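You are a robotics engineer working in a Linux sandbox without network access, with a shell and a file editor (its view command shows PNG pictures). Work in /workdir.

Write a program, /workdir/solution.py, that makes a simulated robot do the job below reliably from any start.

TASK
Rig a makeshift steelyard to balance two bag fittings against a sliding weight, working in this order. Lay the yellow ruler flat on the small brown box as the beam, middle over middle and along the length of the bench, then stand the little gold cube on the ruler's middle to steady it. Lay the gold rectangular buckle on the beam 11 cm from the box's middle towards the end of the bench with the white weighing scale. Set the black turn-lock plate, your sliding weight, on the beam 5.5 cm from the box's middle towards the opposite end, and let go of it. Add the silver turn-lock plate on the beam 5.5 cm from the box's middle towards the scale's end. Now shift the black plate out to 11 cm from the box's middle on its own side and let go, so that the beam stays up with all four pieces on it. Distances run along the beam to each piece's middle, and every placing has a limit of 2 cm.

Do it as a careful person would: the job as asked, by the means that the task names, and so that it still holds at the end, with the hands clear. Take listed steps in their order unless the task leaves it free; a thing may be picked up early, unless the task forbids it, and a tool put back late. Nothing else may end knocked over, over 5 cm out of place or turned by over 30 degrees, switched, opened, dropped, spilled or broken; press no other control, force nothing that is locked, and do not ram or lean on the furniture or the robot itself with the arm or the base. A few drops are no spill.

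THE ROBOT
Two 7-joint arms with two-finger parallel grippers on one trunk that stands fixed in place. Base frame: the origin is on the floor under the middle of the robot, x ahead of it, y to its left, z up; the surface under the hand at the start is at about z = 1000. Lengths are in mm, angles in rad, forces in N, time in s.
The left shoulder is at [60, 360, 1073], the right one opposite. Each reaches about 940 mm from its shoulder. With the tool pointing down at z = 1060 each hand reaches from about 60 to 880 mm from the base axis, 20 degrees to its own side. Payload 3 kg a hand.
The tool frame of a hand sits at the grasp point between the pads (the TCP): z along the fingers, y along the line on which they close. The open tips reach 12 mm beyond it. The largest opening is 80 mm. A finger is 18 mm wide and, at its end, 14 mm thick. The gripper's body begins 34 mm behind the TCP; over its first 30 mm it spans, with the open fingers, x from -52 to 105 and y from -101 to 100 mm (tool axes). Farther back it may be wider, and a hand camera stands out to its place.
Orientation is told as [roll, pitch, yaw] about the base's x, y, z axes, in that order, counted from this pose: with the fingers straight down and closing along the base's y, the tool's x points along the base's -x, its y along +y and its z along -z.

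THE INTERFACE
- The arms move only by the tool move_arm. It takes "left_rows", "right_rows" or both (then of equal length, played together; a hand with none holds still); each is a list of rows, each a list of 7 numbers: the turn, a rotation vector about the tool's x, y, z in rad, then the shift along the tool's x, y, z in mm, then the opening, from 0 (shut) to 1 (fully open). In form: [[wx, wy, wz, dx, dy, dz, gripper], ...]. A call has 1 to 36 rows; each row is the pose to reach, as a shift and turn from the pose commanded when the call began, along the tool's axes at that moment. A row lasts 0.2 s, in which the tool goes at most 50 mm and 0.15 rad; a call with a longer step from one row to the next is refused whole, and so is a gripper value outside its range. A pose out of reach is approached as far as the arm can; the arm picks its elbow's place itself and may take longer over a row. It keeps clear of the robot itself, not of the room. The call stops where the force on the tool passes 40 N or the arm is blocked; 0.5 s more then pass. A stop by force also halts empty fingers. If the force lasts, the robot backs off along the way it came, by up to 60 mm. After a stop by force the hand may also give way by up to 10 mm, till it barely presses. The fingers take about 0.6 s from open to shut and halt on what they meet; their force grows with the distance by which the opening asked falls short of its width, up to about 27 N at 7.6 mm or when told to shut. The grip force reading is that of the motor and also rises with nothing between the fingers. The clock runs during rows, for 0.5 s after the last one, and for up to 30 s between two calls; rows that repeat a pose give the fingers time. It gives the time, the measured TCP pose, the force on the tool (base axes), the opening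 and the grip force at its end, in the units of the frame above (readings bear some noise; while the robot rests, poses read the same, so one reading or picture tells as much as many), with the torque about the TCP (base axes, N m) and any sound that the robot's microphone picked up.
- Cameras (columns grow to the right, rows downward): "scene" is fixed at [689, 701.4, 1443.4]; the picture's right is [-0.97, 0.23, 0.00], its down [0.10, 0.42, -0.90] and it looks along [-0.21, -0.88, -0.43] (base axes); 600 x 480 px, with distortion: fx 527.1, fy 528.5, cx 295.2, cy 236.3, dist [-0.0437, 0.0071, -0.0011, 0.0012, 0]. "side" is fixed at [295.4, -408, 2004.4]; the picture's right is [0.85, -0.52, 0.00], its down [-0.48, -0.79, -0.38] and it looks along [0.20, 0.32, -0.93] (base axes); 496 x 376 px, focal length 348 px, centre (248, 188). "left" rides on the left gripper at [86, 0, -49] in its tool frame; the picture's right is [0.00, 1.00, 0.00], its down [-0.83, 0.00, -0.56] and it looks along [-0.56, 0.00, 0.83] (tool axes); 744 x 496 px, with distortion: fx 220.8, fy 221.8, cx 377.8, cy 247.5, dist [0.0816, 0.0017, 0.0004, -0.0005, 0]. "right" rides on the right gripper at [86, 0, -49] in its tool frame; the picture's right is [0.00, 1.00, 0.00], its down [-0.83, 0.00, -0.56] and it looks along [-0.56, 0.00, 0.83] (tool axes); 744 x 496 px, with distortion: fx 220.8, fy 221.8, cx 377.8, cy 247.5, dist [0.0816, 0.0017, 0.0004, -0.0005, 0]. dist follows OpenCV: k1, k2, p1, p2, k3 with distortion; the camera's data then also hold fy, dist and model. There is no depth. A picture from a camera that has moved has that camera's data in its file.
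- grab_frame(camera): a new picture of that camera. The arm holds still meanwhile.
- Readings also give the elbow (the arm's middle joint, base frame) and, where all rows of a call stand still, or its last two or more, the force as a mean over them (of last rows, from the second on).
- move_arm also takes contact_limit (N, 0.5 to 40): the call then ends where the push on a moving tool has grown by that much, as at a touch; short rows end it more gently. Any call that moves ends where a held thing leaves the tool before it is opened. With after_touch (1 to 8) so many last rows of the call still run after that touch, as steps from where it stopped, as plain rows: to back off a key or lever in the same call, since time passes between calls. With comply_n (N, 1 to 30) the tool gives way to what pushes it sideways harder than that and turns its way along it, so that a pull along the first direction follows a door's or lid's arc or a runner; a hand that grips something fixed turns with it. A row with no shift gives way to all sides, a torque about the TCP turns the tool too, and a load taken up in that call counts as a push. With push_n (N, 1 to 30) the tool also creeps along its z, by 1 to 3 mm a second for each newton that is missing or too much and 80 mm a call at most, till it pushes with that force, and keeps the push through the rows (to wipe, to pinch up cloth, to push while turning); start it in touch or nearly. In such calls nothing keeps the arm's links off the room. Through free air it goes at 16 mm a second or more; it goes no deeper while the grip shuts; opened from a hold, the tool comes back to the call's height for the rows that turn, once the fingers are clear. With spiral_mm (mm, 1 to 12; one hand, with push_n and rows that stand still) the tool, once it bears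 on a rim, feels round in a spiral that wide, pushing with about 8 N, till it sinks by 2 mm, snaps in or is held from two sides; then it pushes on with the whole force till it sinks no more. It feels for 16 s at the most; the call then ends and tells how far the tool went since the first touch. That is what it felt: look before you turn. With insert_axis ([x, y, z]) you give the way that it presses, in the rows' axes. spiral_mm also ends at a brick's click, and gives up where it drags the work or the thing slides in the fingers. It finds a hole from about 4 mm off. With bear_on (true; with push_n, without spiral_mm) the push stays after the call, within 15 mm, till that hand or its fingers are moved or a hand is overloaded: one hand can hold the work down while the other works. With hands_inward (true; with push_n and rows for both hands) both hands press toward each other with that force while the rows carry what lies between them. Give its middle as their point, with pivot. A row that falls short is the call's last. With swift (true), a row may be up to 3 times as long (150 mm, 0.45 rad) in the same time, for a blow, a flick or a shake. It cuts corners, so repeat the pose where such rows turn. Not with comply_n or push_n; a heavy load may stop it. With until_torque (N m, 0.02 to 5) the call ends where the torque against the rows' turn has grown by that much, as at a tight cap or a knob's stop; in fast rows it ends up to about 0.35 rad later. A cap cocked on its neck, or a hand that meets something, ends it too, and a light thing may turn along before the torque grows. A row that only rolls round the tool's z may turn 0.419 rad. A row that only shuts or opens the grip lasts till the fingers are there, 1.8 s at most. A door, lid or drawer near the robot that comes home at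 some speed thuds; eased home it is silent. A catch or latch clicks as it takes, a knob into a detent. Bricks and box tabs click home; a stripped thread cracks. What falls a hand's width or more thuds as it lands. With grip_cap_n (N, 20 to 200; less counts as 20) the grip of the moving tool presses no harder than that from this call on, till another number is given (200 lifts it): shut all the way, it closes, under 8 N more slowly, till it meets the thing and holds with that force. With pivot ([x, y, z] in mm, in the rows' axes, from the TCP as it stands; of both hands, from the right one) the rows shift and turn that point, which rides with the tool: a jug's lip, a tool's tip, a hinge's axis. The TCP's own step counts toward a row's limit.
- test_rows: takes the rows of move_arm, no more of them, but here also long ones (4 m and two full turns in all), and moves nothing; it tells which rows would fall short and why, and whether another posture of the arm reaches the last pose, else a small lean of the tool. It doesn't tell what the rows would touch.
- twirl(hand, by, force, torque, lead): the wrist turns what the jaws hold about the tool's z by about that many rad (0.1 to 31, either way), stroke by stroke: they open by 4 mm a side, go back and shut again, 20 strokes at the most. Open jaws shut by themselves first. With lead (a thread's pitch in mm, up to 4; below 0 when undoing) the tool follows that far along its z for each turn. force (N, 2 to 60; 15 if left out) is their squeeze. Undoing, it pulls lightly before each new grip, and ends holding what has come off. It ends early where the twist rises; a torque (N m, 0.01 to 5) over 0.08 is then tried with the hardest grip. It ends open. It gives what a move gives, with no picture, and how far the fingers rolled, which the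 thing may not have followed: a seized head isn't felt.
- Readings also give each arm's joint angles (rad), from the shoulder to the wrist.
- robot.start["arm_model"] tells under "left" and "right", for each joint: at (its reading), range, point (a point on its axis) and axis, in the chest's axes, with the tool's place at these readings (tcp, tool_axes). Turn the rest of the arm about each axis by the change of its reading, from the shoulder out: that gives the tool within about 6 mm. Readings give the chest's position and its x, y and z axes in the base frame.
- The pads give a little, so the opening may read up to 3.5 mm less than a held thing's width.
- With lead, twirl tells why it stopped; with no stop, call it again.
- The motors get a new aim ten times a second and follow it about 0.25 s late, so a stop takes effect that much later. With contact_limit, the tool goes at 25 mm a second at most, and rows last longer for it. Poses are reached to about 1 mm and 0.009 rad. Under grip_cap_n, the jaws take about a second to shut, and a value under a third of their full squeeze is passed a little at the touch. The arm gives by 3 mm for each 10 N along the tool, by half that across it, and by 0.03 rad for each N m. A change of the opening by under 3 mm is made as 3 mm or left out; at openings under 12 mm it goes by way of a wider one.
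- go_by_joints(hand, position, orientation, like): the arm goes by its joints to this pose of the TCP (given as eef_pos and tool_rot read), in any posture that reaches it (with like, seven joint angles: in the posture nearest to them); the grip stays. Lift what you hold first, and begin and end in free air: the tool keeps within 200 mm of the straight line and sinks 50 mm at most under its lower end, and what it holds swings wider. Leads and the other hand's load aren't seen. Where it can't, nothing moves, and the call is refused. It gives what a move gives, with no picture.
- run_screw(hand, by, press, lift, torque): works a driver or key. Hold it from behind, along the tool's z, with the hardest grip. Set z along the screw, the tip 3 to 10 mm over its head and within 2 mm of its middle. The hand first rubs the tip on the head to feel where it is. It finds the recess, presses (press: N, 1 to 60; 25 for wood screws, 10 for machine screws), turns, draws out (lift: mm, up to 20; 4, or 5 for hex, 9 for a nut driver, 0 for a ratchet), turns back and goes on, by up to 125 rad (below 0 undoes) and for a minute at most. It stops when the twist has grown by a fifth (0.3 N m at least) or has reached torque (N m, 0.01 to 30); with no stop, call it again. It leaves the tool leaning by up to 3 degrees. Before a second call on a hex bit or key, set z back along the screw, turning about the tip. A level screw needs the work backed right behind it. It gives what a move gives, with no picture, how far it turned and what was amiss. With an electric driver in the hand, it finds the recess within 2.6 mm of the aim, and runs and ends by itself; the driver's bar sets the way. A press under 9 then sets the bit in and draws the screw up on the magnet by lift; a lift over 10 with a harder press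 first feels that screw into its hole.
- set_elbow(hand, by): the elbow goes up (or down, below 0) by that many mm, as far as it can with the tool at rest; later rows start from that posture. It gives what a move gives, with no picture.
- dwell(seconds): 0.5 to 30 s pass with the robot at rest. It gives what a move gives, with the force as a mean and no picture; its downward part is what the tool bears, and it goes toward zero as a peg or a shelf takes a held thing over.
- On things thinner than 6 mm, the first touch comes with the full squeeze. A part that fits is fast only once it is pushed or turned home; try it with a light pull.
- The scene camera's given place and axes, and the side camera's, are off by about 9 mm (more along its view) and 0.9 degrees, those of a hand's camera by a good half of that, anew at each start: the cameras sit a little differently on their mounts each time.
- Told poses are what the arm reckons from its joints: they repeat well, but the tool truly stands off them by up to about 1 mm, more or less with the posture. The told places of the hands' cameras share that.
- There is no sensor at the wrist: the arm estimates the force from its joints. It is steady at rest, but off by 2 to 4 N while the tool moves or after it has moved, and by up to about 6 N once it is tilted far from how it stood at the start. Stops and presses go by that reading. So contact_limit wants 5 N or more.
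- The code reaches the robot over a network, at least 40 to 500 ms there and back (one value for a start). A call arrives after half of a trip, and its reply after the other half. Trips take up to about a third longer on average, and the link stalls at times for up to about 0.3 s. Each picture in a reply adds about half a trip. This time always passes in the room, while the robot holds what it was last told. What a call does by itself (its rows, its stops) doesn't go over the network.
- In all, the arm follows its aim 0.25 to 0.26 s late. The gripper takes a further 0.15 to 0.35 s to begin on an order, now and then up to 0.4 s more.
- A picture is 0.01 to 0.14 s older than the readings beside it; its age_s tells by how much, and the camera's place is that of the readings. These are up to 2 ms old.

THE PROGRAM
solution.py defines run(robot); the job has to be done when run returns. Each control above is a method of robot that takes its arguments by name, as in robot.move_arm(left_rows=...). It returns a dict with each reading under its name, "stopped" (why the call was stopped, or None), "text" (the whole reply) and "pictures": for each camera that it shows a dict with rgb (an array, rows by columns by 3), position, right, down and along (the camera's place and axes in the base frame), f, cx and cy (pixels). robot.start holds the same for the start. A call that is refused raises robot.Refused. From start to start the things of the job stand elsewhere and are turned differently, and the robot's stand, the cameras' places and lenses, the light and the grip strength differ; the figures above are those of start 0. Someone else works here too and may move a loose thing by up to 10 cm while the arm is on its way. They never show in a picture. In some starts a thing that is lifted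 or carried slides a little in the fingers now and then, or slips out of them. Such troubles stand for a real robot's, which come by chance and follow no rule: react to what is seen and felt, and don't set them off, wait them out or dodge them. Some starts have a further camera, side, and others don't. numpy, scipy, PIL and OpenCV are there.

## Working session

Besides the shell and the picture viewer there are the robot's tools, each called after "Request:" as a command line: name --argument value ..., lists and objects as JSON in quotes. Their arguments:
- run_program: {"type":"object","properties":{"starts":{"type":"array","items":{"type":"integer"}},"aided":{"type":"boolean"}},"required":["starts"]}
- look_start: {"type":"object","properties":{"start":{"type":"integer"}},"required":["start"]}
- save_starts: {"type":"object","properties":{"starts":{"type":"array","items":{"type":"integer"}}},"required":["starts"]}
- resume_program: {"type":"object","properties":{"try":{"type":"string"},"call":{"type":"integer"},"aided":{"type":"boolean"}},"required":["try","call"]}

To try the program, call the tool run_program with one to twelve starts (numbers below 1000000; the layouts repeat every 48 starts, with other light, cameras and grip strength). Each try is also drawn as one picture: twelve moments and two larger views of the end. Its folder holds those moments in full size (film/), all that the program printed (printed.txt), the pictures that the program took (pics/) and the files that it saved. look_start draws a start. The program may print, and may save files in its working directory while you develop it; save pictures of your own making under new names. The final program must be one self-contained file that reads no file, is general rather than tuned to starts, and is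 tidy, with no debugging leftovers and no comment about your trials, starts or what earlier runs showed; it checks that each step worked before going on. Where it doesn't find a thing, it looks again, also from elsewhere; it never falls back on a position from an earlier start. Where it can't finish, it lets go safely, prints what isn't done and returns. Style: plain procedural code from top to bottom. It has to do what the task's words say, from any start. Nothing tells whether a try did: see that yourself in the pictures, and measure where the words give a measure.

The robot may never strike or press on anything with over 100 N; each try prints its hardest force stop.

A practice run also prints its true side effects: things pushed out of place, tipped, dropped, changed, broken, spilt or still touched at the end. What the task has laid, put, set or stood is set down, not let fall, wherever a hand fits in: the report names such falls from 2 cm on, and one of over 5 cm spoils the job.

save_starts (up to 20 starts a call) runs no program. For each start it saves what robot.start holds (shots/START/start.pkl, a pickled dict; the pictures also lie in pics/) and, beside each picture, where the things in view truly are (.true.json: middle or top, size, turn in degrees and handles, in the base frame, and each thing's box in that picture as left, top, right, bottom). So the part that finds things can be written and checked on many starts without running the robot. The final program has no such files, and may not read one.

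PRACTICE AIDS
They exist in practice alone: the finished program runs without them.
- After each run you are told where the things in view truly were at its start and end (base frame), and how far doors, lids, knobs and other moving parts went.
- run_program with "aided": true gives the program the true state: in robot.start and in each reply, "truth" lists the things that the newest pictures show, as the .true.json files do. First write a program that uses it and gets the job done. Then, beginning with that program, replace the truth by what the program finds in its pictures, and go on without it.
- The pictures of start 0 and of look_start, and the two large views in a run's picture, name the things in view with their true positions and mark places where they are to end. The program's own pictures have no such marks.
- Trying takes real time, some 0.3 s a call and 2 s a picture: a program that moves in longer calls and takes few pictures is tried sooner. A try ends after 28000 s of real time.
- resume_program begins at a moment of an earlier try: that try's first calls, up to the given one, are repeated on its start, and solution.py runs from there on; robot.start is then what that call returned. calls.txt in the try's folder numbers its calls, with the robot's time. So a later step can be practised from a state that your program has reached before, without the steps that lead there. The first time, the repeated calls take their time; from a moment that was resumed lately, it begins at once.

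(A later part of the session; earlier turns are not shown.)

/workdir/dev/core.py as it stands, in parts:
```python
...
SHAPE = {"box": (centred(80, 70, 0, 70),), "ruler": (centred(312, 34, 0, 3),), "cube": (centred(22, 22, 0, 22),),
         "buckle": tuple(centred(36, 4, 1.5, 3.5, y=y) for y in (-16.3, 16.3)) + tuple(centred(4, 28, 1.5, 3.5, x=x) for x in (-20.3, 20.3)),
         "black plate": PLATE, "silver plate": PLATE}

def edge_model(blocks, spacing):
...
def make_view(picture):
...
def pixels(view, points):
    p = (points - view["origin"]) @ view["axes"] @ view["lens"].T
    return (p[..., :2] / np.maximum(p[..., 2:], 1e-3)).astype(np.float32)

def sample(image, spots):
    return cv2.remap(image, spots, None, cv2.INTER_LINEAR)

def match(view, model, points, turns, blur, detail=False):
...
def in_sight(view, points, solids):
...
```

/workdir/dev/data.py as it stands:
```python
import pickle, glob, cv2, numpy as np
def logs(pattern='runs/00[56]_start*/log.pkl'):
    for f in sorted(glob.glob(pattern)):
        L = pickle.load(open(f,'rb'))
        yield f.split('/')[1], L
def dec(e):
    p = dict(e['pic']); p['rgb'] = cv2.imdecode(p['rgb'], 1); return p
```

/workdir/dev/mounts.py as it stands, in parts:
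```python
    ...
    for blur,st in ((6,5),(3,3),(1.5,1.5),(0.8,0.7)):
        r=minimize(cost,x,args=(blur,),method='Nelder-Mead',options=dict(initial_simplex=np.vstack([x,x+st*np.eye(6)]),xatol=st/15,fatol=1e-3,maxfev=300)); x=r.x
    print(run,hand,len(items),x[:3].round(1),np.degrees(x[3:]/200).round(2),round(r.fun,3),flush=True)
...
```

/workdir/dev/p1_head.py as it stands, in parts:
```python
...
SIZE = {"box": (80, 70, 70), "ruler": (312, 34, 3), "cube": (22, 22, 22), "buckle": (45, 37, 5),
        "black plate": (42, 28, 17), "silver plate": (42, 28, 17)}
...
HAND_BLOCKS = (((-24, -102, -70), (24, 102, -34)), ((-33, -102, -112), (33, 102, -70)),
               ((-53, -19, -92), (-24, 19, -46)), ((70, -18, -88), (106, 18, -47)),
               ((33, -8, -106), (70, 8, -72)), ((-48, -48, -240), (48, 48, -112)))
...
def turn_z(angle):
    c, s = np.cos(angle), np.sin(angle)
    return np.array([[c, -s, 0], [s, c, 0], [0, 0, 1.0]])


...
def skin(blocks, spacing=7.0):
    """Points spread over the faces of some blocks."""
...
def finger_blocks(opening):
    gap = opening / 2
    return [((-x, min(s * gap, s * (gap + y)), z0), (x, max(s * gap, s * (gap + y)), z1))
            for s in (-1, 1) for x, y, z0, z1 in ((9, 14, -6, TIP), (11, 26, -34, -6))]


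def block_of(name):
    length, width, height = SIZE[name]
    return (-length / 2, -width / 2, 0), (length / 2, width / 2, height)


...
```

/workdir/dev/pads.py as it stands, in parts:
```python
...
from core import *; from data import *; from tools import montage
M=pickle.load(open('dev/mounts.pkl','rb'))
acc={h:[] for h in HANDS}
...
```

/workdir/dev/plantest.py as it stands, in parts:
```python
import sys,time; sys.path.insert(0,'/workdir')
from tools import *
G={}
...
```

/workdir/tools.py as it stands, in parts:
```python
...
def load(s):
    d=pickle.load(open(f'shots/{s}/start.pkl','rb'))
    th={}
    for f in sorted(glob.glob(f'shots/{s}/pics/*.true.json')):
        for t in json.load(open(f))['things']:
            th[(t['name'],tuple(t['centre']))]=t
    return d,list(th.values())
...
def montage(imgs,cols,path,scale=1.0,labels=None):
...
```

View /workdir/v/a.png

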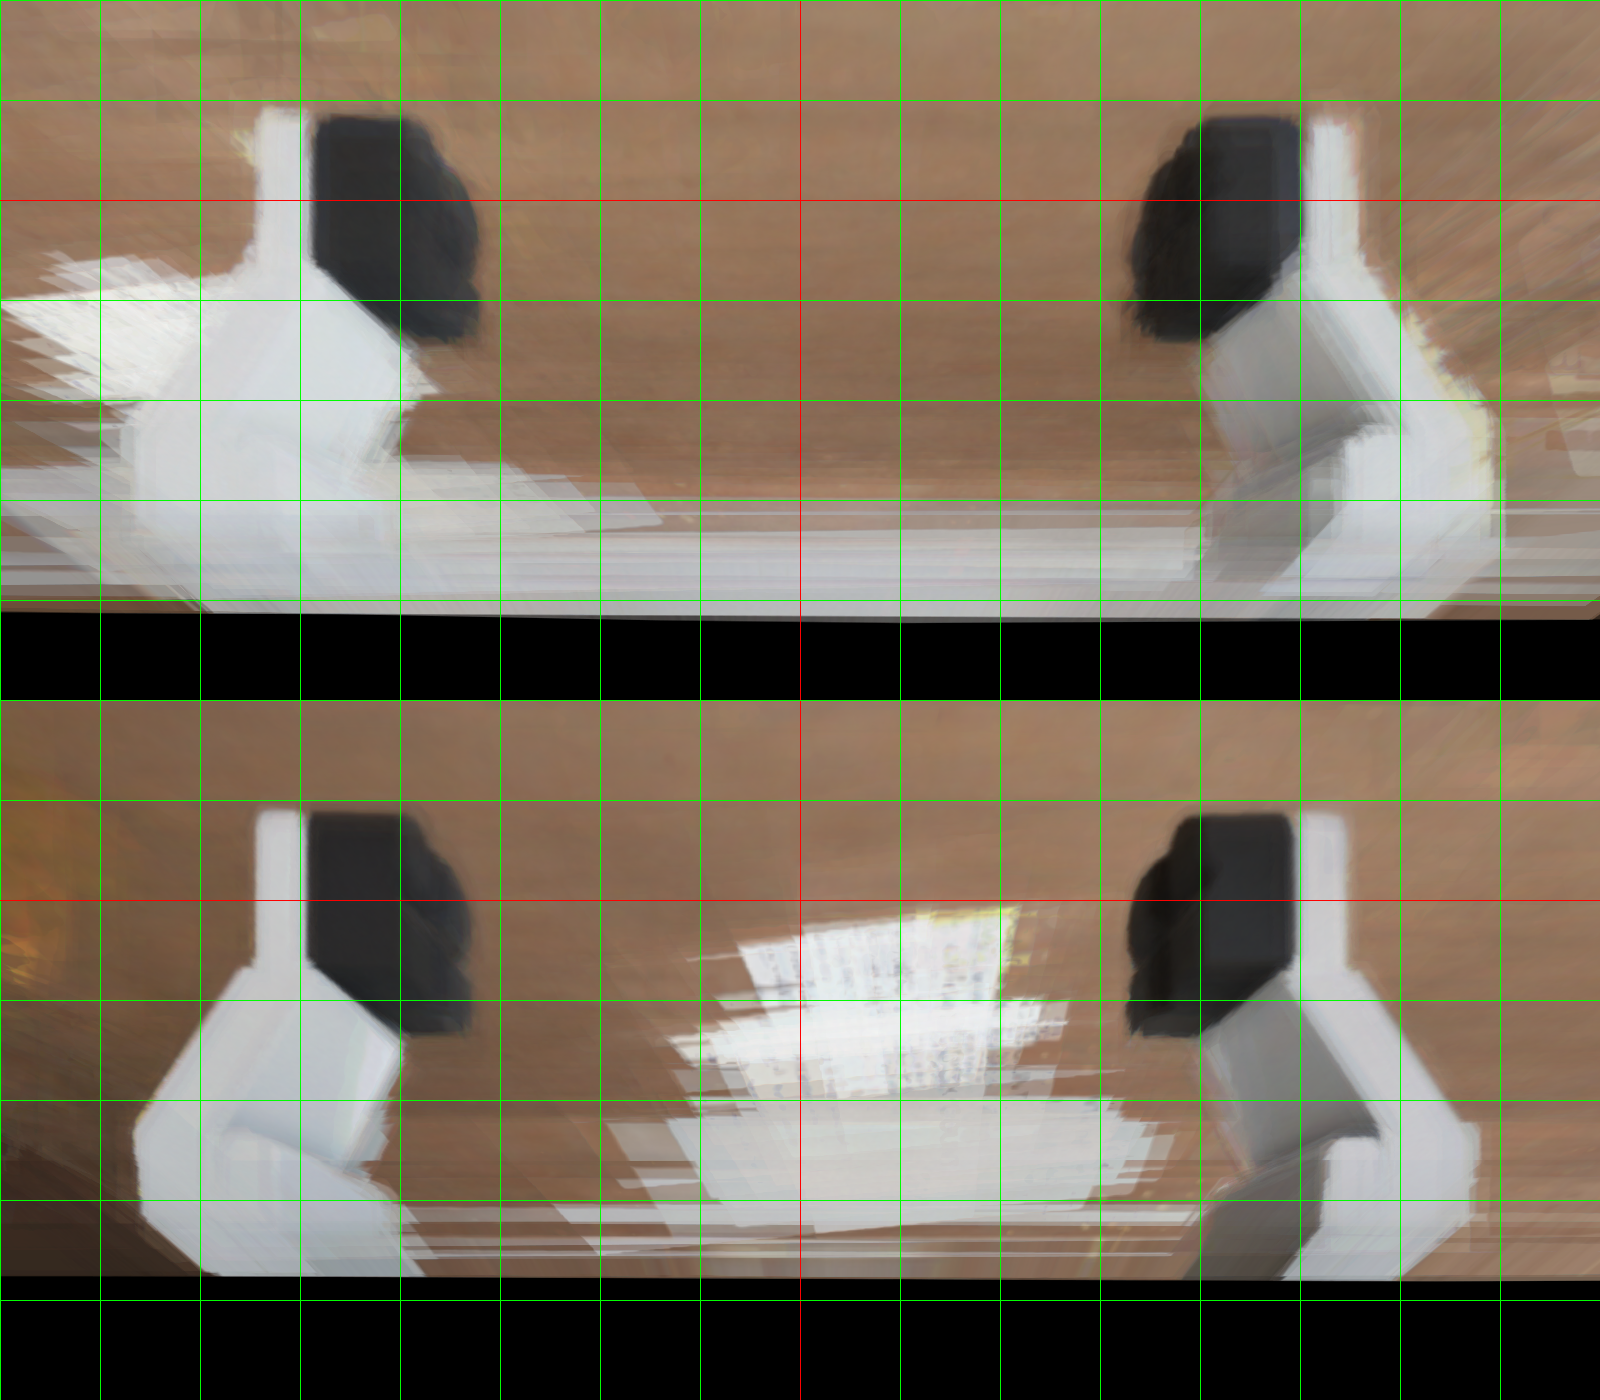

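```bash
cd /workdir && cat >> dev/core.py <<'EOF'

CLOUD = np.vstack([np.zeros(6), np.random.RandomState(0).uniform(-1, 1, (160, 6))])
def turns_of(poses):
    return Rotation.from_euler("ZYX", poses[:, 3:]).as_matrix()
def refine(view, model, pose, spread, blurs):
    for blur in blurs:
        poses = pose + CLOUD * spread
        fit, seen = match(view, model, poses[:, :3], turns_of(poses), blur)
        best = np.argmax(fit * np.minimum(seen / 0.3, 1))
        pose, spread = poses[best], spread * 0.62
    return pose, fit[best], seen[best]
EOF
cat > dev/pads2.py <<'EOF'
import sys; sys.path.insert(0,'dev')
from core import *; from data import *; from tools import montage
from scipy.optimize import minimize
M=pickle.load(open('dev/mounts.pkl','rb'))
items=[]
for run,L in logs():
    for e in L[:4]:
        v=make_view(dec(e)); x=M[run,e['hand']]
        v['rgb']=np.minimum(v['rgb'],int(sys.argv[1]))
        o,a=v['origin'],v['axes']
        true=(o+a@x[:3], a@Rotation.from_rotvec(x[3:]/200).as_matrix())
        items.append((run,e,v,(o,a),true))
def pad(q): return edge_model([((q[0],min(s*q[2],s*q[3]),q[4]),(q[1],max(s*q[2],s*q[3]),q[5])) for s in (-1,1)],1.0)
def cost(q,blur):
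    m=pad(q); s=0
    for run,e,v,told,true in items:
        v['origin'],v['axes']=true
        s+=match(v,m,e['pose'][None,:3],e['axes'][None],blur)[0][0]
    return -s/len(items)
q=np.array([-9,9,40,49.3,-6.3,8.7])
if len(sys.argv)>2:
    r=minimize(cost,q,args=(1.5,),method='Nelder-Mead',options=dict(initial_simplex=np.vstack([q,q+0.5*np.eye(6)]),xatol=0.05,fatol=1e-3,maxfev=200)); q=r.x; print(q.round(2),r.fun)
m=pad(q); errs=[]
for run,e,v,told,true in items:
    v['origin'],v['axes']=(told[0]-e['pose'][:3])@e['axes'], e['axes'].T@told[1]   # camera in the tool frame
    p,fit,seen=refine(v,m,np.zeros(6),np.array([12,12,12,0,0,0]),[5,5,3,3])
    p,fit,seen=refine(v,m,p,np.array([3,3,3,0.02,0,0]),[2,2,1,1,1,1,1])
    R=turns_of(p[None])[0]
    o=e['pose'][:3]+e['axes']@((v['origin']-p[:3])@R); a=e['axes']@R.T@v['axes']
    out=[]
    for P in ([0,0,12],[0,0,72],[0,120,72],[100,0,250]):
        W=e['pose'][:3]+e['axes']@P
        ray=a@(true[1].T@(W-true[0])); n=e['axes'][:,2]
        out+=list(((o+ray*((W-o)@n)/(ray@n)-W)@e['axes'])[:2])
    errs.append(out)
    if np.abs(out[:4]).max()>2.5 or fit<0.4: print(run,e['hand'],p.round(2),round(fit,2),np.round(out,1))
errs=np.array(errs); print('mean',errs.mean(0).round(2),'\nstd',errs.std(0).round(2),'\nmax',np.abs(errs).max(0).round(1))
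EOF
time python dev/pads2.py 100 fit;  python dev/pads2.py 255
```

```text
[-8.74  7.15 40.31 49.98 -5.53 10.05] -0.29230061173439026
006_start0 left [ 3.45 -0.33 -8.1   0.    0.    0.  ] 0.39 [-2.2  1.6 -2.2  1.6 -1.4  2.1 -2.8  1. ]
006_start0 right [ 1.47  4.05  5.8  -0.    0.    0.  ] 0.4 [-1.4  0.3 -1.1  0.7 -2.   1.7 -0.4  2.2]
006_start0 left [ 4.12  0.41 -7.35  0.01  0.    0.  ] 0.47 [-4.1  0.9 -3.4  0.9 -1.6  2.2 -3.5 -0.6]
006_start10 left [ 3.42  0.36  0.86 -0.    0.    0.  ] 0.46 [ 2.5  1.2  1.6  0.6  2.9 -2.3  0.7 -1.8]
006_start10 left [ 3.46  0.04  0.62 -0.01  0.    0.  ] 0.5 [ 2.8  1.6  1.7  0.9  2.1 -2.2  0.6 -0.7]
006_start2 left [ 0.22 -0.12  7.14 -0.    0.    0.  ] 0.46 [-4.8 -1.2 -2.8 -1.  -3.6  1.9 -0.1 -0. ]
006_start2 left [-0.3  -0.02  7.73  0.    0.    0.  ] 0.5 [-5.1 -1.3 -2.7 -1.1 -2.9  2.4  0.5 -0.7]
006_start5 right [ 0.17 -0.89 -2.41 -0.    0.    0.  ] 0.42 [-2.5 -0.8 -1.8 -0.2 -2.4  1.9 -1.2  1.2]
006_start6 left [-1.201e+01  2.790e+00  7.000e+00 -1.000e-02  0.000e+00  0.000e+00] 0.47 [ 6.6 -0.   4.1 -0.2  3.3 -2.  -1.4  0.1]
006_start6 left [-11.51   3.14   6.22   0.     0.     0.  ] 0.56 [ 7.1 -0.5  4.2 -0.6  5.  -3.1 -1.9 -1.6]
006_start7 left [4.32 2.93 3.3  0.01 0.   0.  ] 0.49 [-2.8  0.9 -2.5  1.  -4.   1.4 -1.8  2.4]
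mean [-0.31 -0.14 -0.49 -0.19 -0.73 -0.2  -1.16 -0.09] 
std [2.08 0.92 1.41 0.76 1.77 1.36 1.45 1.3 ] 
max [7.1 2.2 4.2 1.9 5.  3.1 5.6 3.6]
006_start0 left [ 4.1  -0.24 -6.66 -0.01  0.    0.  ] 0.41 [-5.2  1.5 -3.9  1.5 -4.5  3.6 -3.4  2. ]
006_start10 left [ 2.96  0.33  0.86 -0.    0.    0.  ] 0.48 [ 3.   1.3  2.1  0.6  3.2 -2.3  1.1 -1.6]
006_start10 left [ 2.9   0.25  0.55 -0.    0.    0.  ] 0.54 [ 3.4  1.3  2.3  0.7  3.3 -2.5  1.2 -1.4]
006_start12 left [-2.95 -5.02  5.65  0.01  0.    0.  ] 0.55 [ 2.6  0.1  1.7  0.1  3.5 -0.3 -0.6 -1.2]
006_start2 left [-0.15 -0.07  6.87 -0.    0.    0.  ] 0.48 [-4.  -1.3 -2.2 -1.1 -3.3  1.6  0.3  0.1]
006_start2 left [-0.44 -0.08  7.35 -0.    0.    0.  ] 0.53 [-4.4 -1.2 -2.3 -1.1 -3.2  2.1  0.6 -0.1]
006_start6 left [-1.221e+01  3.170e+00  7.210e+00  1.000e-02  0.000e+00  0.000e+00] 0.53 [ 6.5 -0.6  4.2 -0.7  5.9 -2.3 -1.2 -2.4]
006_start6 right [-13.78 -12.63   2.37  -0.02   0.     0.  ] 0.29 [ 2.1 11.1  8.4 11.3  5.3 19.8 14.  13.8]
006_start6 left [-1.148e+01  3.540e+00  6.730e+00  1.000e-02  0.000e+00  0.000e+00] 0.6 [ 6.4 -0.9  3.8 -1.1  5.7 -3.1 -2.  -2.9]
mean [-0.07 -0.01 -0.09 -0.06 -0.24  0.14 -0.6  -0.02] 
std [2.1  1.77 1.82 1.71 2.18 3.   2.44 2.27] 
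max [ 6.5 11.1  8.4 11.3  5.9 19.8 14.  13.8]
real	0m17.974s
user	0m15.597s
sys	0m2.911s
```

```bash
cd /workdir && python -c "
import sys; sys.path.insert(0,'dev')
from data import *
for n,L in logs('runs/006_start[14]/log.pkl'):
    for e in L:
        p=e['pic']; ax=e['axes']
        if e['hand']=='left': print(n,e['tag'],e['pose'].round(2),((np.array(p['position'])-e['pose'][:3])@ax).round(1),(np.array(p['along'])@ax).round(3),(np.array(p['right'])@ax).round(3),p['age_s'])
" | head -44
```

```text
006_start1 survey [ 480.1  200.3 1249.8    0.    -0. ] [ 85.2   0.4 -49.3] [-0.561  0.001  0.828] [0.002 1.    0.   ] 0.041
006_start1 survey [6.198e+02 1.000e+02 1.230e+03 0.000e+00 2.500e-01] [ 85.2   0.4 -49.4] [-0.564  0.001  0.826] [0.002 1.    0.001] 0.035
006_start1 hover [5.5890e+02 2.0130e+02 1.0727e+03 8.0000e-01 0.0000e+00] [ 84.9  -0.3 -49.6] [-0.564  0.001  0.826] [0.002 1.    0.   ] 0.022
006_start1 down [5.5890e+02 2.0110e+02 1.0127e+03 8.0000e-01 0.0000e+00] [ 85.2  -0.5 -49.3] [-0.563  0.     0.827] [0.001 1.    0.   ] 0.04
006_start1 shut [5.5900e+02 2.0090e+02 1.0127e+03 8.1000e-01 0.0000e+00] [ 85.2  -0.3 -49.3] [-0.563 -0.     0.827] [0.001 1.    0.   ] 0.046
006_start1 held [ 720.2   109.8  1121.     -1.57   -0.  ] [ 86.4   0.8 -50.1] [-0.562  0.001  0.827] [ 0.002  1.    -0.001] 0.031
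006_start1 low [ 720.7   109.8  1097.3    -1.57   -0.  ] [ 86.5   1.  -49.6] [-0.562  0.002  0.827] [ 0.003  1.    -0.   ] 0.023
006_start1 after [ 720.9   109.9  1121.4    -1.57   -0.  ] [ 86.4   0.7 -49.3] [-0.562  0.002  0.827] [ 0.002  1.    -0.001] 0.033
006_start1 hover [ 6.4000e+02  2.6100e+02  1.0788e+03 -1.5700e+00 -1.7000e-01] [ 86.1   0.6 -49.6] [-0.561  0.002  0.828] [ 0.002  1.    -0.001] 0.033
006_start1 down [ 6.3980e+02  2.4940e+02  1.0188e+03 -1.5700e+00 -1.7000e-01] [ 86.2   0.8 -49.5] [-0.562  0.001  0.827] [ 0.001  1.    -0.   ] 0.037
006_start1 shut [ 6.3980e+02  2.4940e+02  1.0189e+03 -1.5700e+00 -1.7000e-01] [ 86.3   0.8 -49.5] [-0.562  0.002  0.827] [ 0.001  1.    -0.002] 0.019
006_start1 held [ 7.1880e+02 -4.8200e+01  1.1274e+03 -1.5700e+00 -1.8000e-01] [ 86.9   1.2 -49.5] [-0.563  0.002  0.827] [ 0.002  1.    -0.   ] 0.037
006_start1 low [ 7.205e+02 -5.370e+01  1.104e+03 -1.570e+00 -1.800e-01] [ 86.6   1.1 -49.2] [-0.562  0.     0.827] [0.001 1.    0.   ] 0.02
006_start1 after [ 7.1920e+02 -4.8500e+01  1.1272e+03 -1.5700e+00 -1.8000e-01] [ 86.2   0.6 -49.8] [-0.562  0.002  0.827] [ 0.002  1.    -0.001] 0.034
006_start1 hover [ 559.3     9.5  1078.     -1.57    0.  ] [ 86.7   1.2 -49.8] [-0.562  0.001  0.827] [ 0.001  1.    -0.001] 0.03
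006_start1 shut [ 559.8     9.6  1018.1    -1.57    0.  ] [ 86.4   0.9 -49.6] [-0.562  0.002  0.827] [ 0.002  1.    -0.001] 0.042
006_start1 held [ 720.9    54.6  1126.9    -1.57    0.  ] [ 86.2   0.9 -49.6] [-0.562  0.001  0.827] [ 0.001  1.    -0.   ] 0.042
006_start1 low [ 720.7    54.2  1103.2    -1.57    0.  ] [ 86.6   1.1 -49.3] [-0.563  0.001  0.827] [0.002 1.    0.   ] 0.045
006_start1 after [ 720.6    54.8  1127.1    -1.57    0.  ] [ 86.4   1.1 -49.6] [-0.563  0.001  0.827] [ 0.002  1.    -0.   ] 0.02
006_start4 survey [ 479.9  200.3 1249.6    0.     0. ] [ 87.2  -0.2 -49.7] [-0.562  0.002  0.827] [ 0.001  1.    -0.002] 0.026
006_start4 survey [6.2000e+02 9.9800e+01 1.2293e+03 0.0000e+00 2.5000e-01] [ 87.5  -0.3 -49.8] [-0.562  0.001  0.827] [-0.     1.    -0.001] 0.047
006_start4 hover [ 709.1    45.1  1116.8    -1.55   -0.  ] [ 86.   -1.1 -49.5] [-0.561  0.     0.827] [0.002 1.    0.001] 0.049
006_start4 down [ 709.3    45.3  1082.4    -1.55   -0.  ] [ 85.9  -1.2 -49.4] [-0.561  0.     0.828] [0.001 1.    0.001] 0.031
006_start4 shut [ 709.4    45.3  1082.3    -1.55   -0.  ] [ 85.7  -1.5 -49.6] [-0.561  0.     0.828] [0.002 1.    0.001] 0.042
006_start4 held [ 719.5    49.9  1117.4    -1.57   -0.  ] [ 86.2  -1.1 -49.3] [-0.562  0.001  0.827] [ 0.001  1.    -0.001] 0.039
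006_start4 low [ 719.7    49.8  1093.8    -1.57   -0.  ] [ 85.9  -1.1 -49.5] [-0.562 -0.001  0.827] [0.001 1.    0.001] 0.024
006_start4 after [ 720.7    50.1  1117.7    -1.57    0.  ] [ 85.9  -1.2 -49.3] [-0.56   0.     0.828] [0.001 1.    0.001] 0.029
006_start4 hover [ 5.9240e+02  4.2040e+02  1.0726e+03 -2.9000e-01  0.0000e+00] [ 87.1  -0.5 -49.5] [-0.562  0.002  0.827] [ 0.001  1.    -0.002] 0.03
006_start4 down [ 5.9210e+02  4.2050e+02  1.0123e+03 -2.9000e-01  0.0000e+00] [ 87.1  -0.5 -49.7] [-0.562  0.002  0.827] [ 0.001  1.    -0.002] 0.04
006_start4 shut [ 5.9200e+02  4.2050e+02  1.0123e+03 -2.9000e-01  0.0000e+00] [ 87.   -0.5 -49.7] [-0.561  0.002  0.828] [ 0.001  1.    -0.001] 0.041
006_start4 held [ 720.9   159.   1119.3    -1.59    0.  ] [ 85.9  -1.6 -50.1] [-0.562  0.001  0.827] [0.002 1.    0.   ] 0.044
006_start4 low [ 720.5   159.5  1096.1    -1.59    0.  ] [ 85.5  -1.2 -49.8] [-0.56   0.     0.828] [0.001 1.    0.   ] 0.032
006_start4 after [ 720.5   158.9  1120.     -1.59    0.  ] [ 85.9  -1.4 -49.6] [-0.561  0.001  0.828] [0.001 1.    0.   ] 0.042
006_start4 hover [ 639.6   300.1  1078.     -1.57    0.  ] [ 85.7  -1.9 -48.7] [-0.561 -0.002  0.828] [0.    1.    0.003] 0.031
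006_start4 shut [ 639.4   299.7  1017.7    -1.57    0.  ] [ 85.7  -1.  -49.4] [-0.561 -0.     0.828] [0.    1.    0.001] 0.052
006_start4 held [ 717.5    -5.9  1124.2    -1.59    0.  ] [ 85.8  -1.1 -49.8] [-0.561  0.     0.828] [0.001 1.    0.001] 0.028
006_start4 low [ 717.6    -5.5  1100.1    -1.59    0.  ] [ 85.7  -1.4 -49.7] [-0.561  0.     0.828] [0.001 1.    0.001] 0.045
006_start4 after [ 717.4    -5.5  1124.3    -1.59    0.  ] [ 85.8  -1.1 -49.4] [-0.561  0.     0.828] [0.001 1.    0.001] 0.027
006_start4 hover [ 558.6    60.2  1075.8    -1.57    0.  ] [ 85.7  -1.5 -50. ] [-0.562  0.     0.827] [0.002 1.    0.001] 0.036
006_start4 shut [ 558.5    60.   1016.6    -1.57    0.  ] [ 85.9  -1.1 -49.4] [-0.562  0.     0.827] [0.002 1.    0.001] 0.033
006_start4 held [ 719.8   104.8  1123.9    -1.59    0.  ] [ 85.3  -1.2 -50. ] [-0.562  0.001  0.827] [ 0.001  1.    -0.   ] 0.038
006_start4 low [ 719.5   104.1  1100.7    -1.59    0.  ] [ 85.8  -1.1 -49.1] [-0.562 -0.001  0.827] [0.001 1.    0.002] 0.052
006_start4 after [ 719.4   104.2  1124.     -1.59    0.  ] [ 85.8  -1.1 -49.5] [-0.562 -0.001  0.827] [0.001 1.    0.002] 0.056
```

```bash
cd /workdir && cat > dev/colours.py <<'EOF'
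import sys; sys.path.insert(0,'dev')
from core import *; from data import *
import matplotlib; matplotlib.use('Agg'); import matplotlib.pyplot as plt
M=pickle.load(open('dev/mounts.pkl','rb'))
rows=[]
for run,L in logs():
    for e in L:
        if e['tag'] not in ('survey','hover','after','final'): continue
        v=make_view(dec(e)); x=M[run,e['hand']]; T=e['truth']
        o,a=v['origin'],v['axes']; v['origin']=o+a@x[:3]; v['axes']=a@Rotation.from_rotvec(x[3:]/200).as_matrix()
        sol=[(e['pose'][:3],e['axes'],np.array(b)+[[-4]*3,[4]*3]) for b in finger_blocks(e['width'])+list(HAND_BLOCKS[:2])]
        def col(P):
            uv=pixels(v,P); ok=sample(v['inside'].astype(np.uint8),uv[None])[0]>0
            return sample(v['rgb'],uv[None])[0][ok].astype(float)
        g=e['width']/2
        white=np.median(col(np.array([[9,s*(g+y),z] for s in (-1,1) for y,z in ((12,-8),(15,-12),(20,-20))])@e['axes'].T+e['pose'][:3]),0)
        blocks={k:(o[:3],turn_z(o[3]),np.array(block_of(k))) for k,o in T.items()}
        for n,t in T.items():
            if t[4]>1 or np.linalg.norm(t[:3]-v['origin'])>400: continue
            bl=np.array(SHAPE[n],float); bl=bl+np.array([[1,1,0],[-1,-1,0]])*1.2
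            P=skin(bl,max(2,SIZE[n][0]/30))@turn_z(t[3]).T+t[:3]
            keep=in_sight(v,P,sol+[b for k,b in blocks.items() if k!=n]+[(t[:3],turn_z(t[3]),b+[[.1]*3,[-.1]*3]) for b in bl])
            if keep.sum()<20: continue
            c=col(P[keep])
            if len(c)<20: continue
            rows.append((n,run,e['tag'],c,white,np.degrees(np.arccos((v['origin']-t[:3])[2]/np.linalg.norm(t[:3]-v['origin'])))))
        if 'box' in T:
            for k in range(3):
                c0=np.r_[np.clip(v['origin'][:2]+np.random.uniform(-150,150,2),T['box'][:2]-[190,500],T['box'][:2]+[140,400]),1000]
                P=c0+np.random.uniform(-20,20,(100,3))*[1,1,0]; keep=in_sight(v,P,sol+list(blocks.values()))
                if keep.sum()>60 and len(col(P[keep]))>50: rows.append(('bench',run,e['tag'],col(P[keep]),white,0))
pickle.dump(rows,open('dev/colours.pkl','wb'))
fig,ax=plt.subplots(2,2,figsize=(16,14)); ax=ax.ravel()
C={'box':'c','ruler':'y','cube':'r','buckle':'m','black plate':'k','silver plate':'b','bench':'g'}
for n,cc in C.items():
    R=[r for r in rows if r[0]==n]
    f=np.array([[np.median(np.log((r[3][:,0]+8)/(r[3][:,1]+8))),np.median(np.log((r[3][:,1]+8)/(r[3][:,2]+8))),*np.percentile(r[3].mean(1),[10,50]),r[5],np.log(r[4][0]/r[4][1]),np.log(r[4][1]/r[4][2]), np.percentile(np.log((r[3][:,1]+8)**2/(r[3][:,2]+8)/(r[3][:,0]+8)),75)] for r in R])
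    ax[0].scatter(f[:,0],f[:,1],c=cc,s=6,label=n)
    ax[1].scatter(f[:,1],f[:,7],c=cc,s=6)
    if 'plate' in n: ax[2].scatter(f[:,4],f[:,2],c=cc,s=6); ax[3].scatter(f[:,4],f[:,3],c=cc,s=6)
    if n=='bench': ax[0].scatter(f[:,5],f[:,6],c='orange',s=6,label='white')
ax[0].legend(); ax[0].set_title('log r/g vs log g/b'); ax[1].set_title('g/b vs gold75'); ax[2].set_title('p10 bright vs angle'); ax[3].set_title('median bright vs angle')
for a in ax: a.grid()
plt.tight_layout(); plt.savefig('v/a.png',dpi=90)
EOF
time python dev/colours.py
```

```text
Traceback (most recent call last):
  File "/workdir/dev/colours.py", line 3, in <module>
    import matplotlib; matplotlib.use('Agg'); import matplotlib.pyplot as plt
    ^^^^^^^^^^^^^^^^^
ModuleNotFoundError: No module named 'matplotlib'

real	0m0.612s
user	0m0.745s
sys	0m0.060s
```

View /workdir/v/a.png

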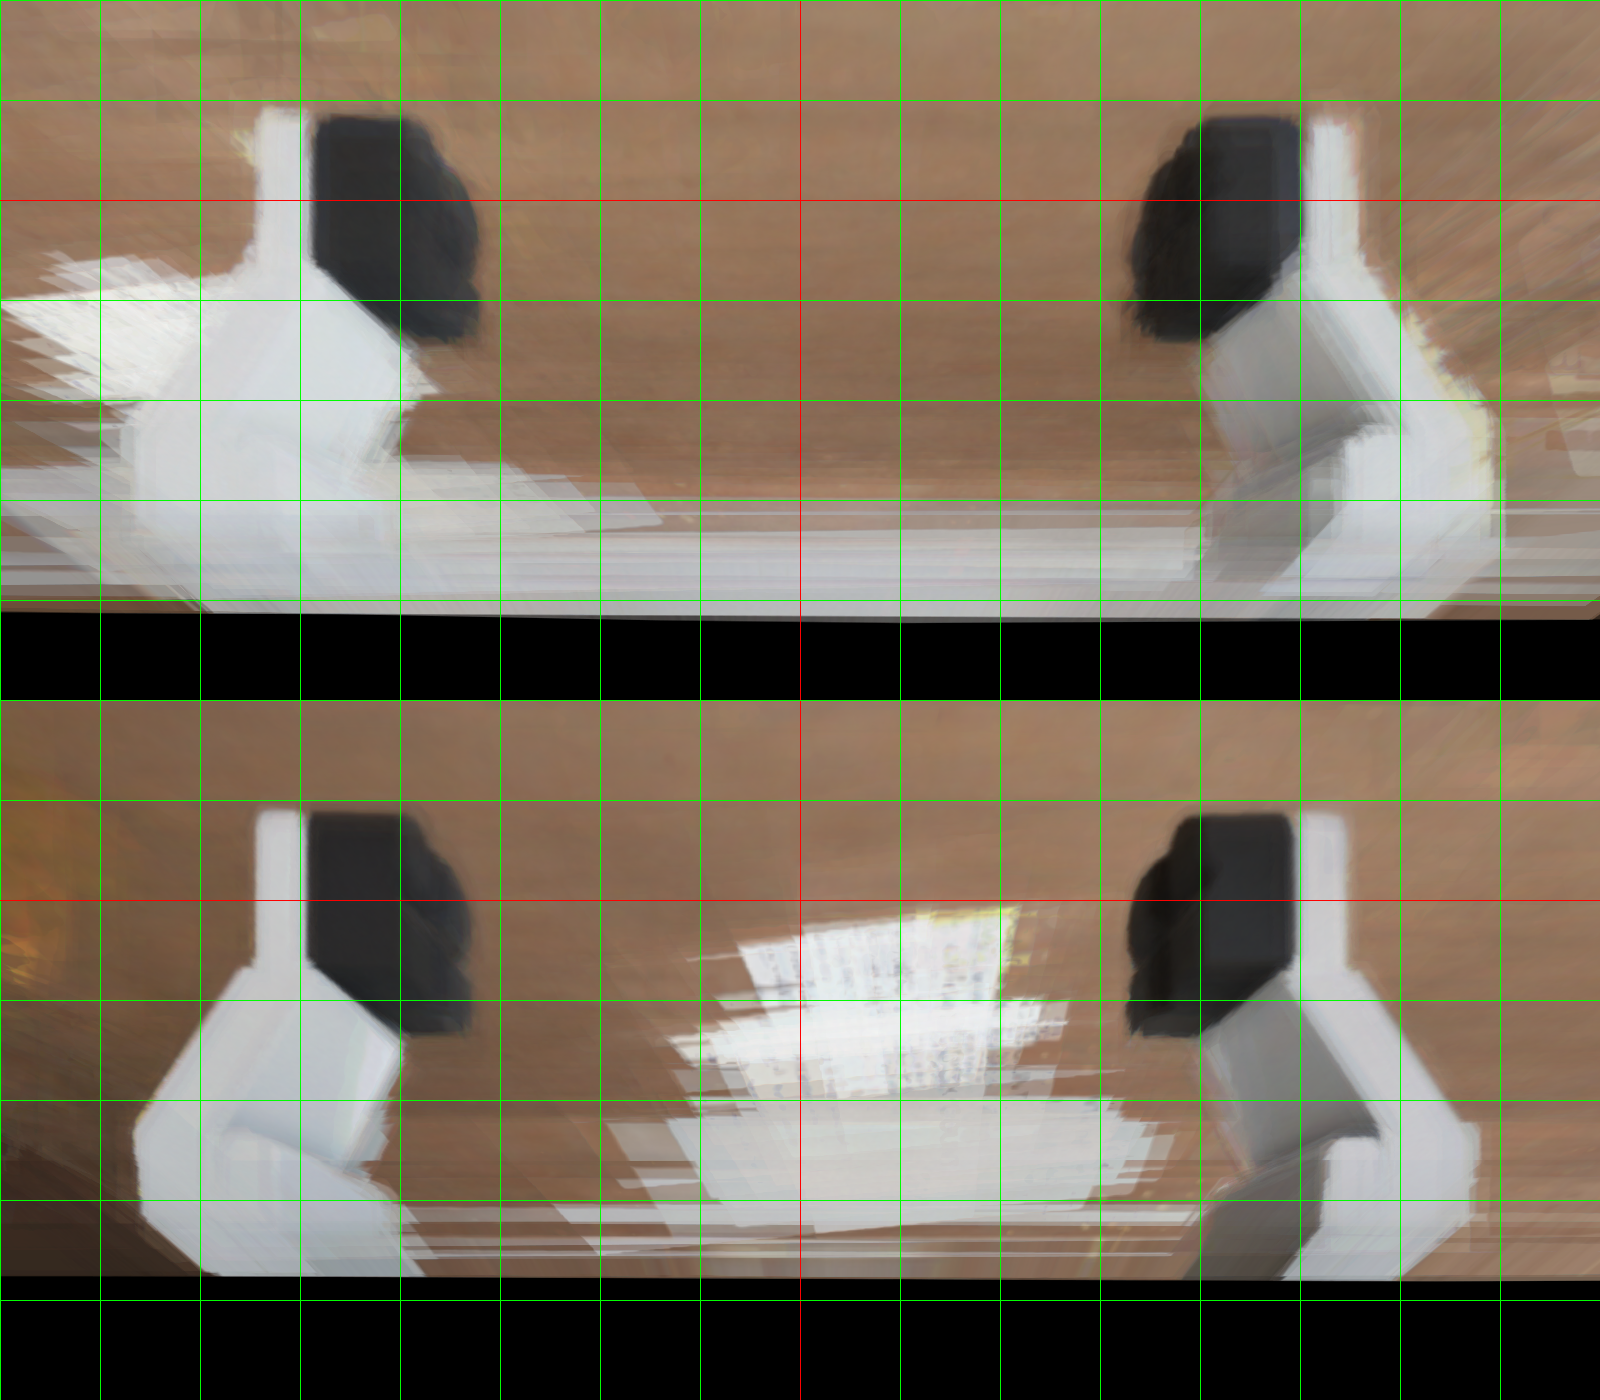

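```bash
cd /workdir && cat >> tools.py <<'EOF'
COL={'c':(0,190,190),'y':(200,200,0),'r':(255,0,0),'m':(220,0,220),'k':(0,0,0),'b':(0,0,255),'g':(0,160,0),'o':(255,140,0)}
def scatter(series,xr,yr,title,size=560):
    im=np.full((size,size,3),255,np.uint8)
    X=lambda x:int((x-xr[0])/(xr[1]-xr[0])*size); Y=lambda y:int(size-(y-yr[0])/(yr[1]-yr[0])*size)
    for t in np.linspace(*xr,11): cv2.line(im,(X(t),0),(X(t),size),(225,225,225)); cv2.putText(im,'%.3g'%round(t,6),(X(t),size-3),0,0.35,(0,0,0))
    for t in np.linspace(*yr,11): cv2.line(im,(0,Y(t)),(size,Y(t)),(225,225,225)); cv2.putText(im,'%.3g'%round(t,6),(2,Y(t)),0,0.35,(0,0,0))
    for xs,ys,c in series:
        for x,y in zip(xs,ys): cv2.circle(im,(X(x),Y(y)),1,COL[c],-1)
    cv2.putText(im,title,(60,14),0,0.5,(0,0,0)); return im
EOF
python - <<'EOF'
import re
s=open('/workdir/dev/colours.py').read()
s=s.replace("import matplotlib; matplotlib.use('Agg'); import matplotlib.pyplot as plt","from tools import *")
s=s[:s.index("fig,ax=")]+'''
C={'box':'c','ruler':'y','cube':'r','buckle':'m','black plate':'k','silver plate':'b','bench':'g'}
S=[[],[],[],[]]
for n,cc in C.items():
    R=[r for r in rows if r[0]==n]
    f=np.array([[np.median(np.log((r[3][:,0]+8)/(r[3][:,1]+8))),np.median(np.log((r[3][:,1]+8)/(r[3][:,2]+8))),*np.percentile(r[3].mean(1),[10,50]),r[5],np.log(r[4][0]/r[4][1]),np.log(r[4][1]/r[4][2]), np.percentile(np.log((r[3][:,1]+8)**2/(r[3][:,2]+8)/(r[3][:,0]+8)),75)] for r in R])
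    S[0].append((f[:,0],f[:,1],cc)); S[1].append((f[:,1],f[:,7],cc))
    if 'plate' in n: S[2].append((f[:,4],f[:,2],cc)); S[3].append((f[:,4],f[:,3],cc))
    if n=='bench': S[0].append((f[:,5],f[:,6],'o'))
montage([scatter(S[0],(-.2,.8),(-.3,1.7),'log r/g vs log g/b'),scatter(S[1],(-.3,1.7),(-.3,1.7),'g/b vs gold75'),scatter(S[2],(0,90),(0,250),'p10 vs angle'),scatter(S[3],(0,90),(0,250),'median vs angle')],2,'v/a.png')
'''
open('/workdir/dev/colours.py','w').write(s)
EOF
time python dev/colours.py
```

```text
real	0m11.793s
user	0m13.609s
sys	0m0.318s
```

View /workdir/v/a.png

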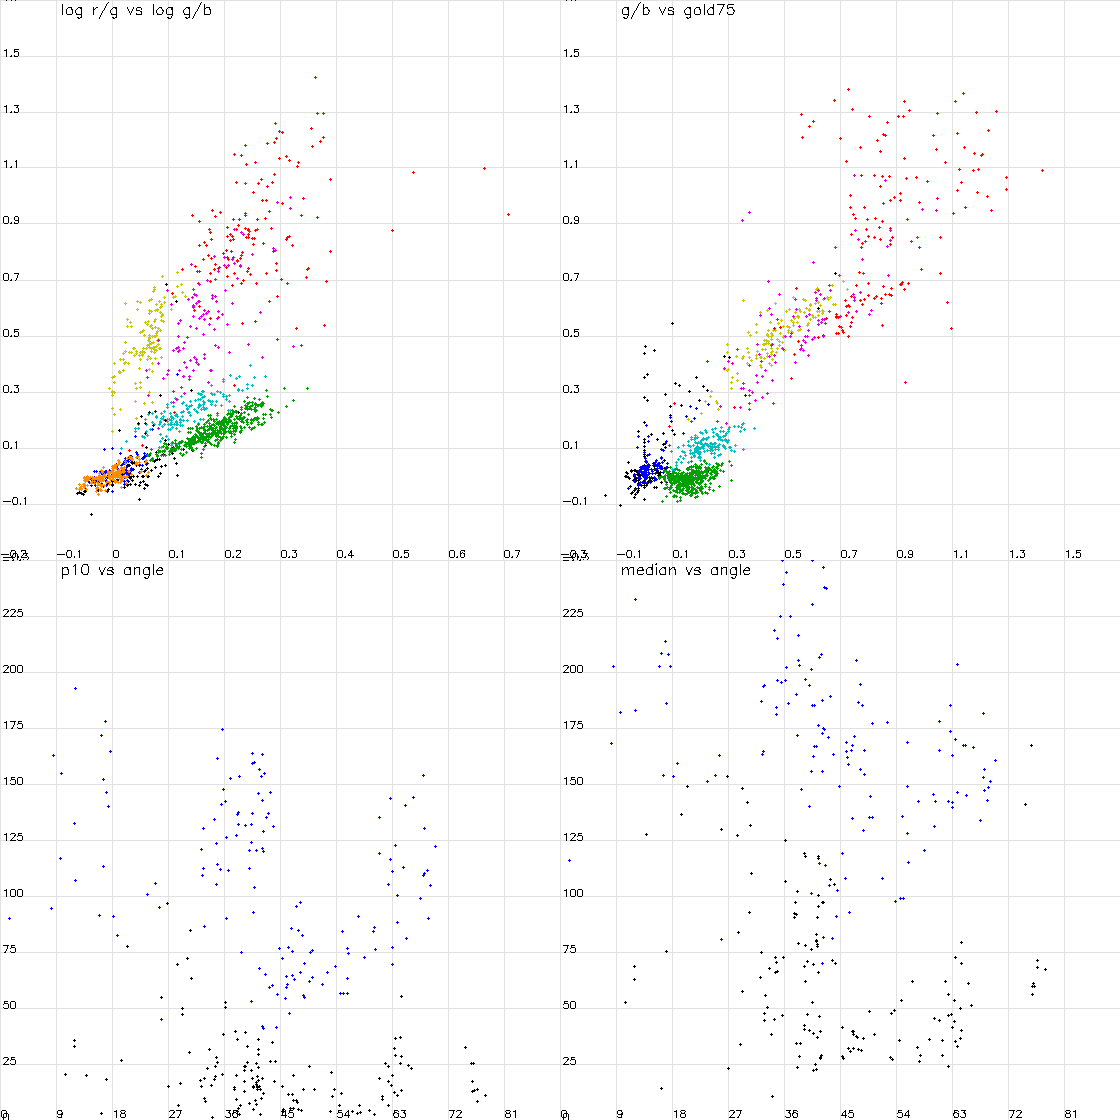

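```bash
cd /workdir && grep -A2 -E " left turn" runs/006_start4/dbg.txt | grep -E "rel|turn" | cut -c1-80; grep -A2 -E " left turn" runs/006_start7/dbg.txt runs/006_start8/dbg.txt -h| grep -E "rel|turn" | cut -c1-80; python -c "
import sys; sys.path.insert(0,'dev')
from data import *
for n,L in logs():
    for h in ('left','right'):
        d=np.array([np.array(e['pic']['position'])-e['pose'][:3]-e['axes']@[86,0,-49] for e in L if e['hand']==h]); 
        print(n,h,d.mean(0).round(1),d.std(0).round(1),end=' | ')
    print()
"
```

```text
  43.5 ruler left turn 180 lean 0 off 0 lift 0  [ 720.    50.  1070.     1.6]
  64.0    rel [ -1.7  -0.4 -11.3] yaw 0 tilt 0 w 32.8
 112.7 buckle left turn 0 lean 0 off 0 lift 0  [ 721.9  160.  1073.     4.7]
 133.8    rel [-0.1  0.5 -9.3] yaw 0 tilt 0 w 35.7
 147.3 black plate left turn 0 lean 0 off 0 lift 6  [ 719.    -5.  1073.     4.7
 156.3    rel [-0.3  0.6 -9.7] yaw 0 tilt 0 w 5.0
 171.6 silver plate left turn 0 lean 0 off 0 lift 6  [ 720.9  105.  1073.     4.
 180.7    rel [-0.   0.5 -7.6] yaw 0 tilt 0 w 5.2
 110.9 buckle left turn 0 lean 0 off 0 lift 0  [ 669.    60.  1073.     4.7]
 129.7    rel [ 1.1  0.4 -9.7] yaw 0 tilt 0 w 35.7
  80.6 buckle left turn 0 lean 0 off 0 lift 0  [ 570.   210.  1073.     4.7]
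 106.2    rel [-0.2  0.7 -8.5] yaw 0 tilt 0 w 36.1
 119.5 black plate left turn 0 lean 0 off 0 lift 6  [ 570.    45.  1073.     4.7
 128.8    rel [ 0.9  0.8 -8.7] yaw 0 tilt 0 w 5.3
 142.8 silver plate left turn 0 lean 0 off 0 lift 6  [ 570.   155.  1073.     4.
 151.9    rel [ 1.2  0.3 -8.1] yaw 0 tilt 0 w 5.3
 164.8 black plate left turn 0 lean 0 off 0 lift 6  [ 570.   -10.  1073.     4.7
 172.1    rel [-0.1 -0.2 -8.8] yaw 0 tilt 0 w 5.3
005_start3 left [-0.3  1.1  0.6] [0.2 0.2 0.2] | 005_start3 right [ 0.6 -0.2 -0.7] [0.2 0.2 0.2] | 
005_start36 left [ 1.  -0.   0.6] [0.2 0.2 0.3] | 005_start36 right [-0.5 -0.5 -0.8] [0.2 0.2 0.4] | 
006_start0 left [ 0.  -1.1  0.5] [0.3 0.2 0.4] | 006_start0 right [-0.5  0.3 -0.7] [0.2 0.2 0.2] | 
006_start1 left [0.9 0.4 0.5] [0.2 0.2 0.2] | 006_start1 right [ 0.  -0.6 -0.7] [0.2 0.1 0.3] | 
006_start10 left [ 1.  -0.2  0.4] [0.2 0.2 0.2] | 006_start10 right [-0.4 -0.4 -0.8] [0.2 0.1 0.2] | 
006_start11 left [0.  0.9 0.5] [0.2 0.2 0.3] | 006_start11 right [ 0.3 -0.2 -0.6] [0.3 0.2 0.2] | 
006_start12 left [-0.3  0.9  0.6] [0.  0.2 0.1] | 006_start12 right [ 0.5 -0.1 -0.6] [0.1 0.2 0.4] | 
006_start2 left [-0.3  0.8  0.4] [0.3 0.2 0.2] | 006_start2 right [ 0.6 -0.  -0.7] [0.2 0.1 0.2] | 
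006_start4 left [-1.3 -0.2  0.6] [0.2 0.2 0.3] | 006_start4 right [ 0.2  0.7 -0.7] [0.2 0.1 0.4] | 
006_start5 left [-1.   0.3  0.4] [0.2 0.2 0.4] | 006_start5 right [ 0.4  0.4 -0.6] [0.2 0.2 0.3] | 
006_start6 left [0.6 1.  0.7] [0.3 0.1 0.1] | 006_start6 right [ 0.3 -0.7 -0.8] [0.3 0.1 0.2] | 
006_start7 left [-0.5 -1.   0.5] [0.2 0.2 0.1] | 006_start7 right [-0.3  0.5 -0.8] [0.1 0.2 0.2] | 
006_start8 left [-0.7  0.4  0.5] [0.2 0.2 0.3] | 006_start8 right [ 0.4  0.2 -0.7] [0.2 0.2 0.3] | 
006_start9 left [-0.3 -1.2  0.6] [0.2 0.3 0.1] | 006_start9 right [-0.5  0.4 -0.8] [0.2 0.2 0.3] | 
```

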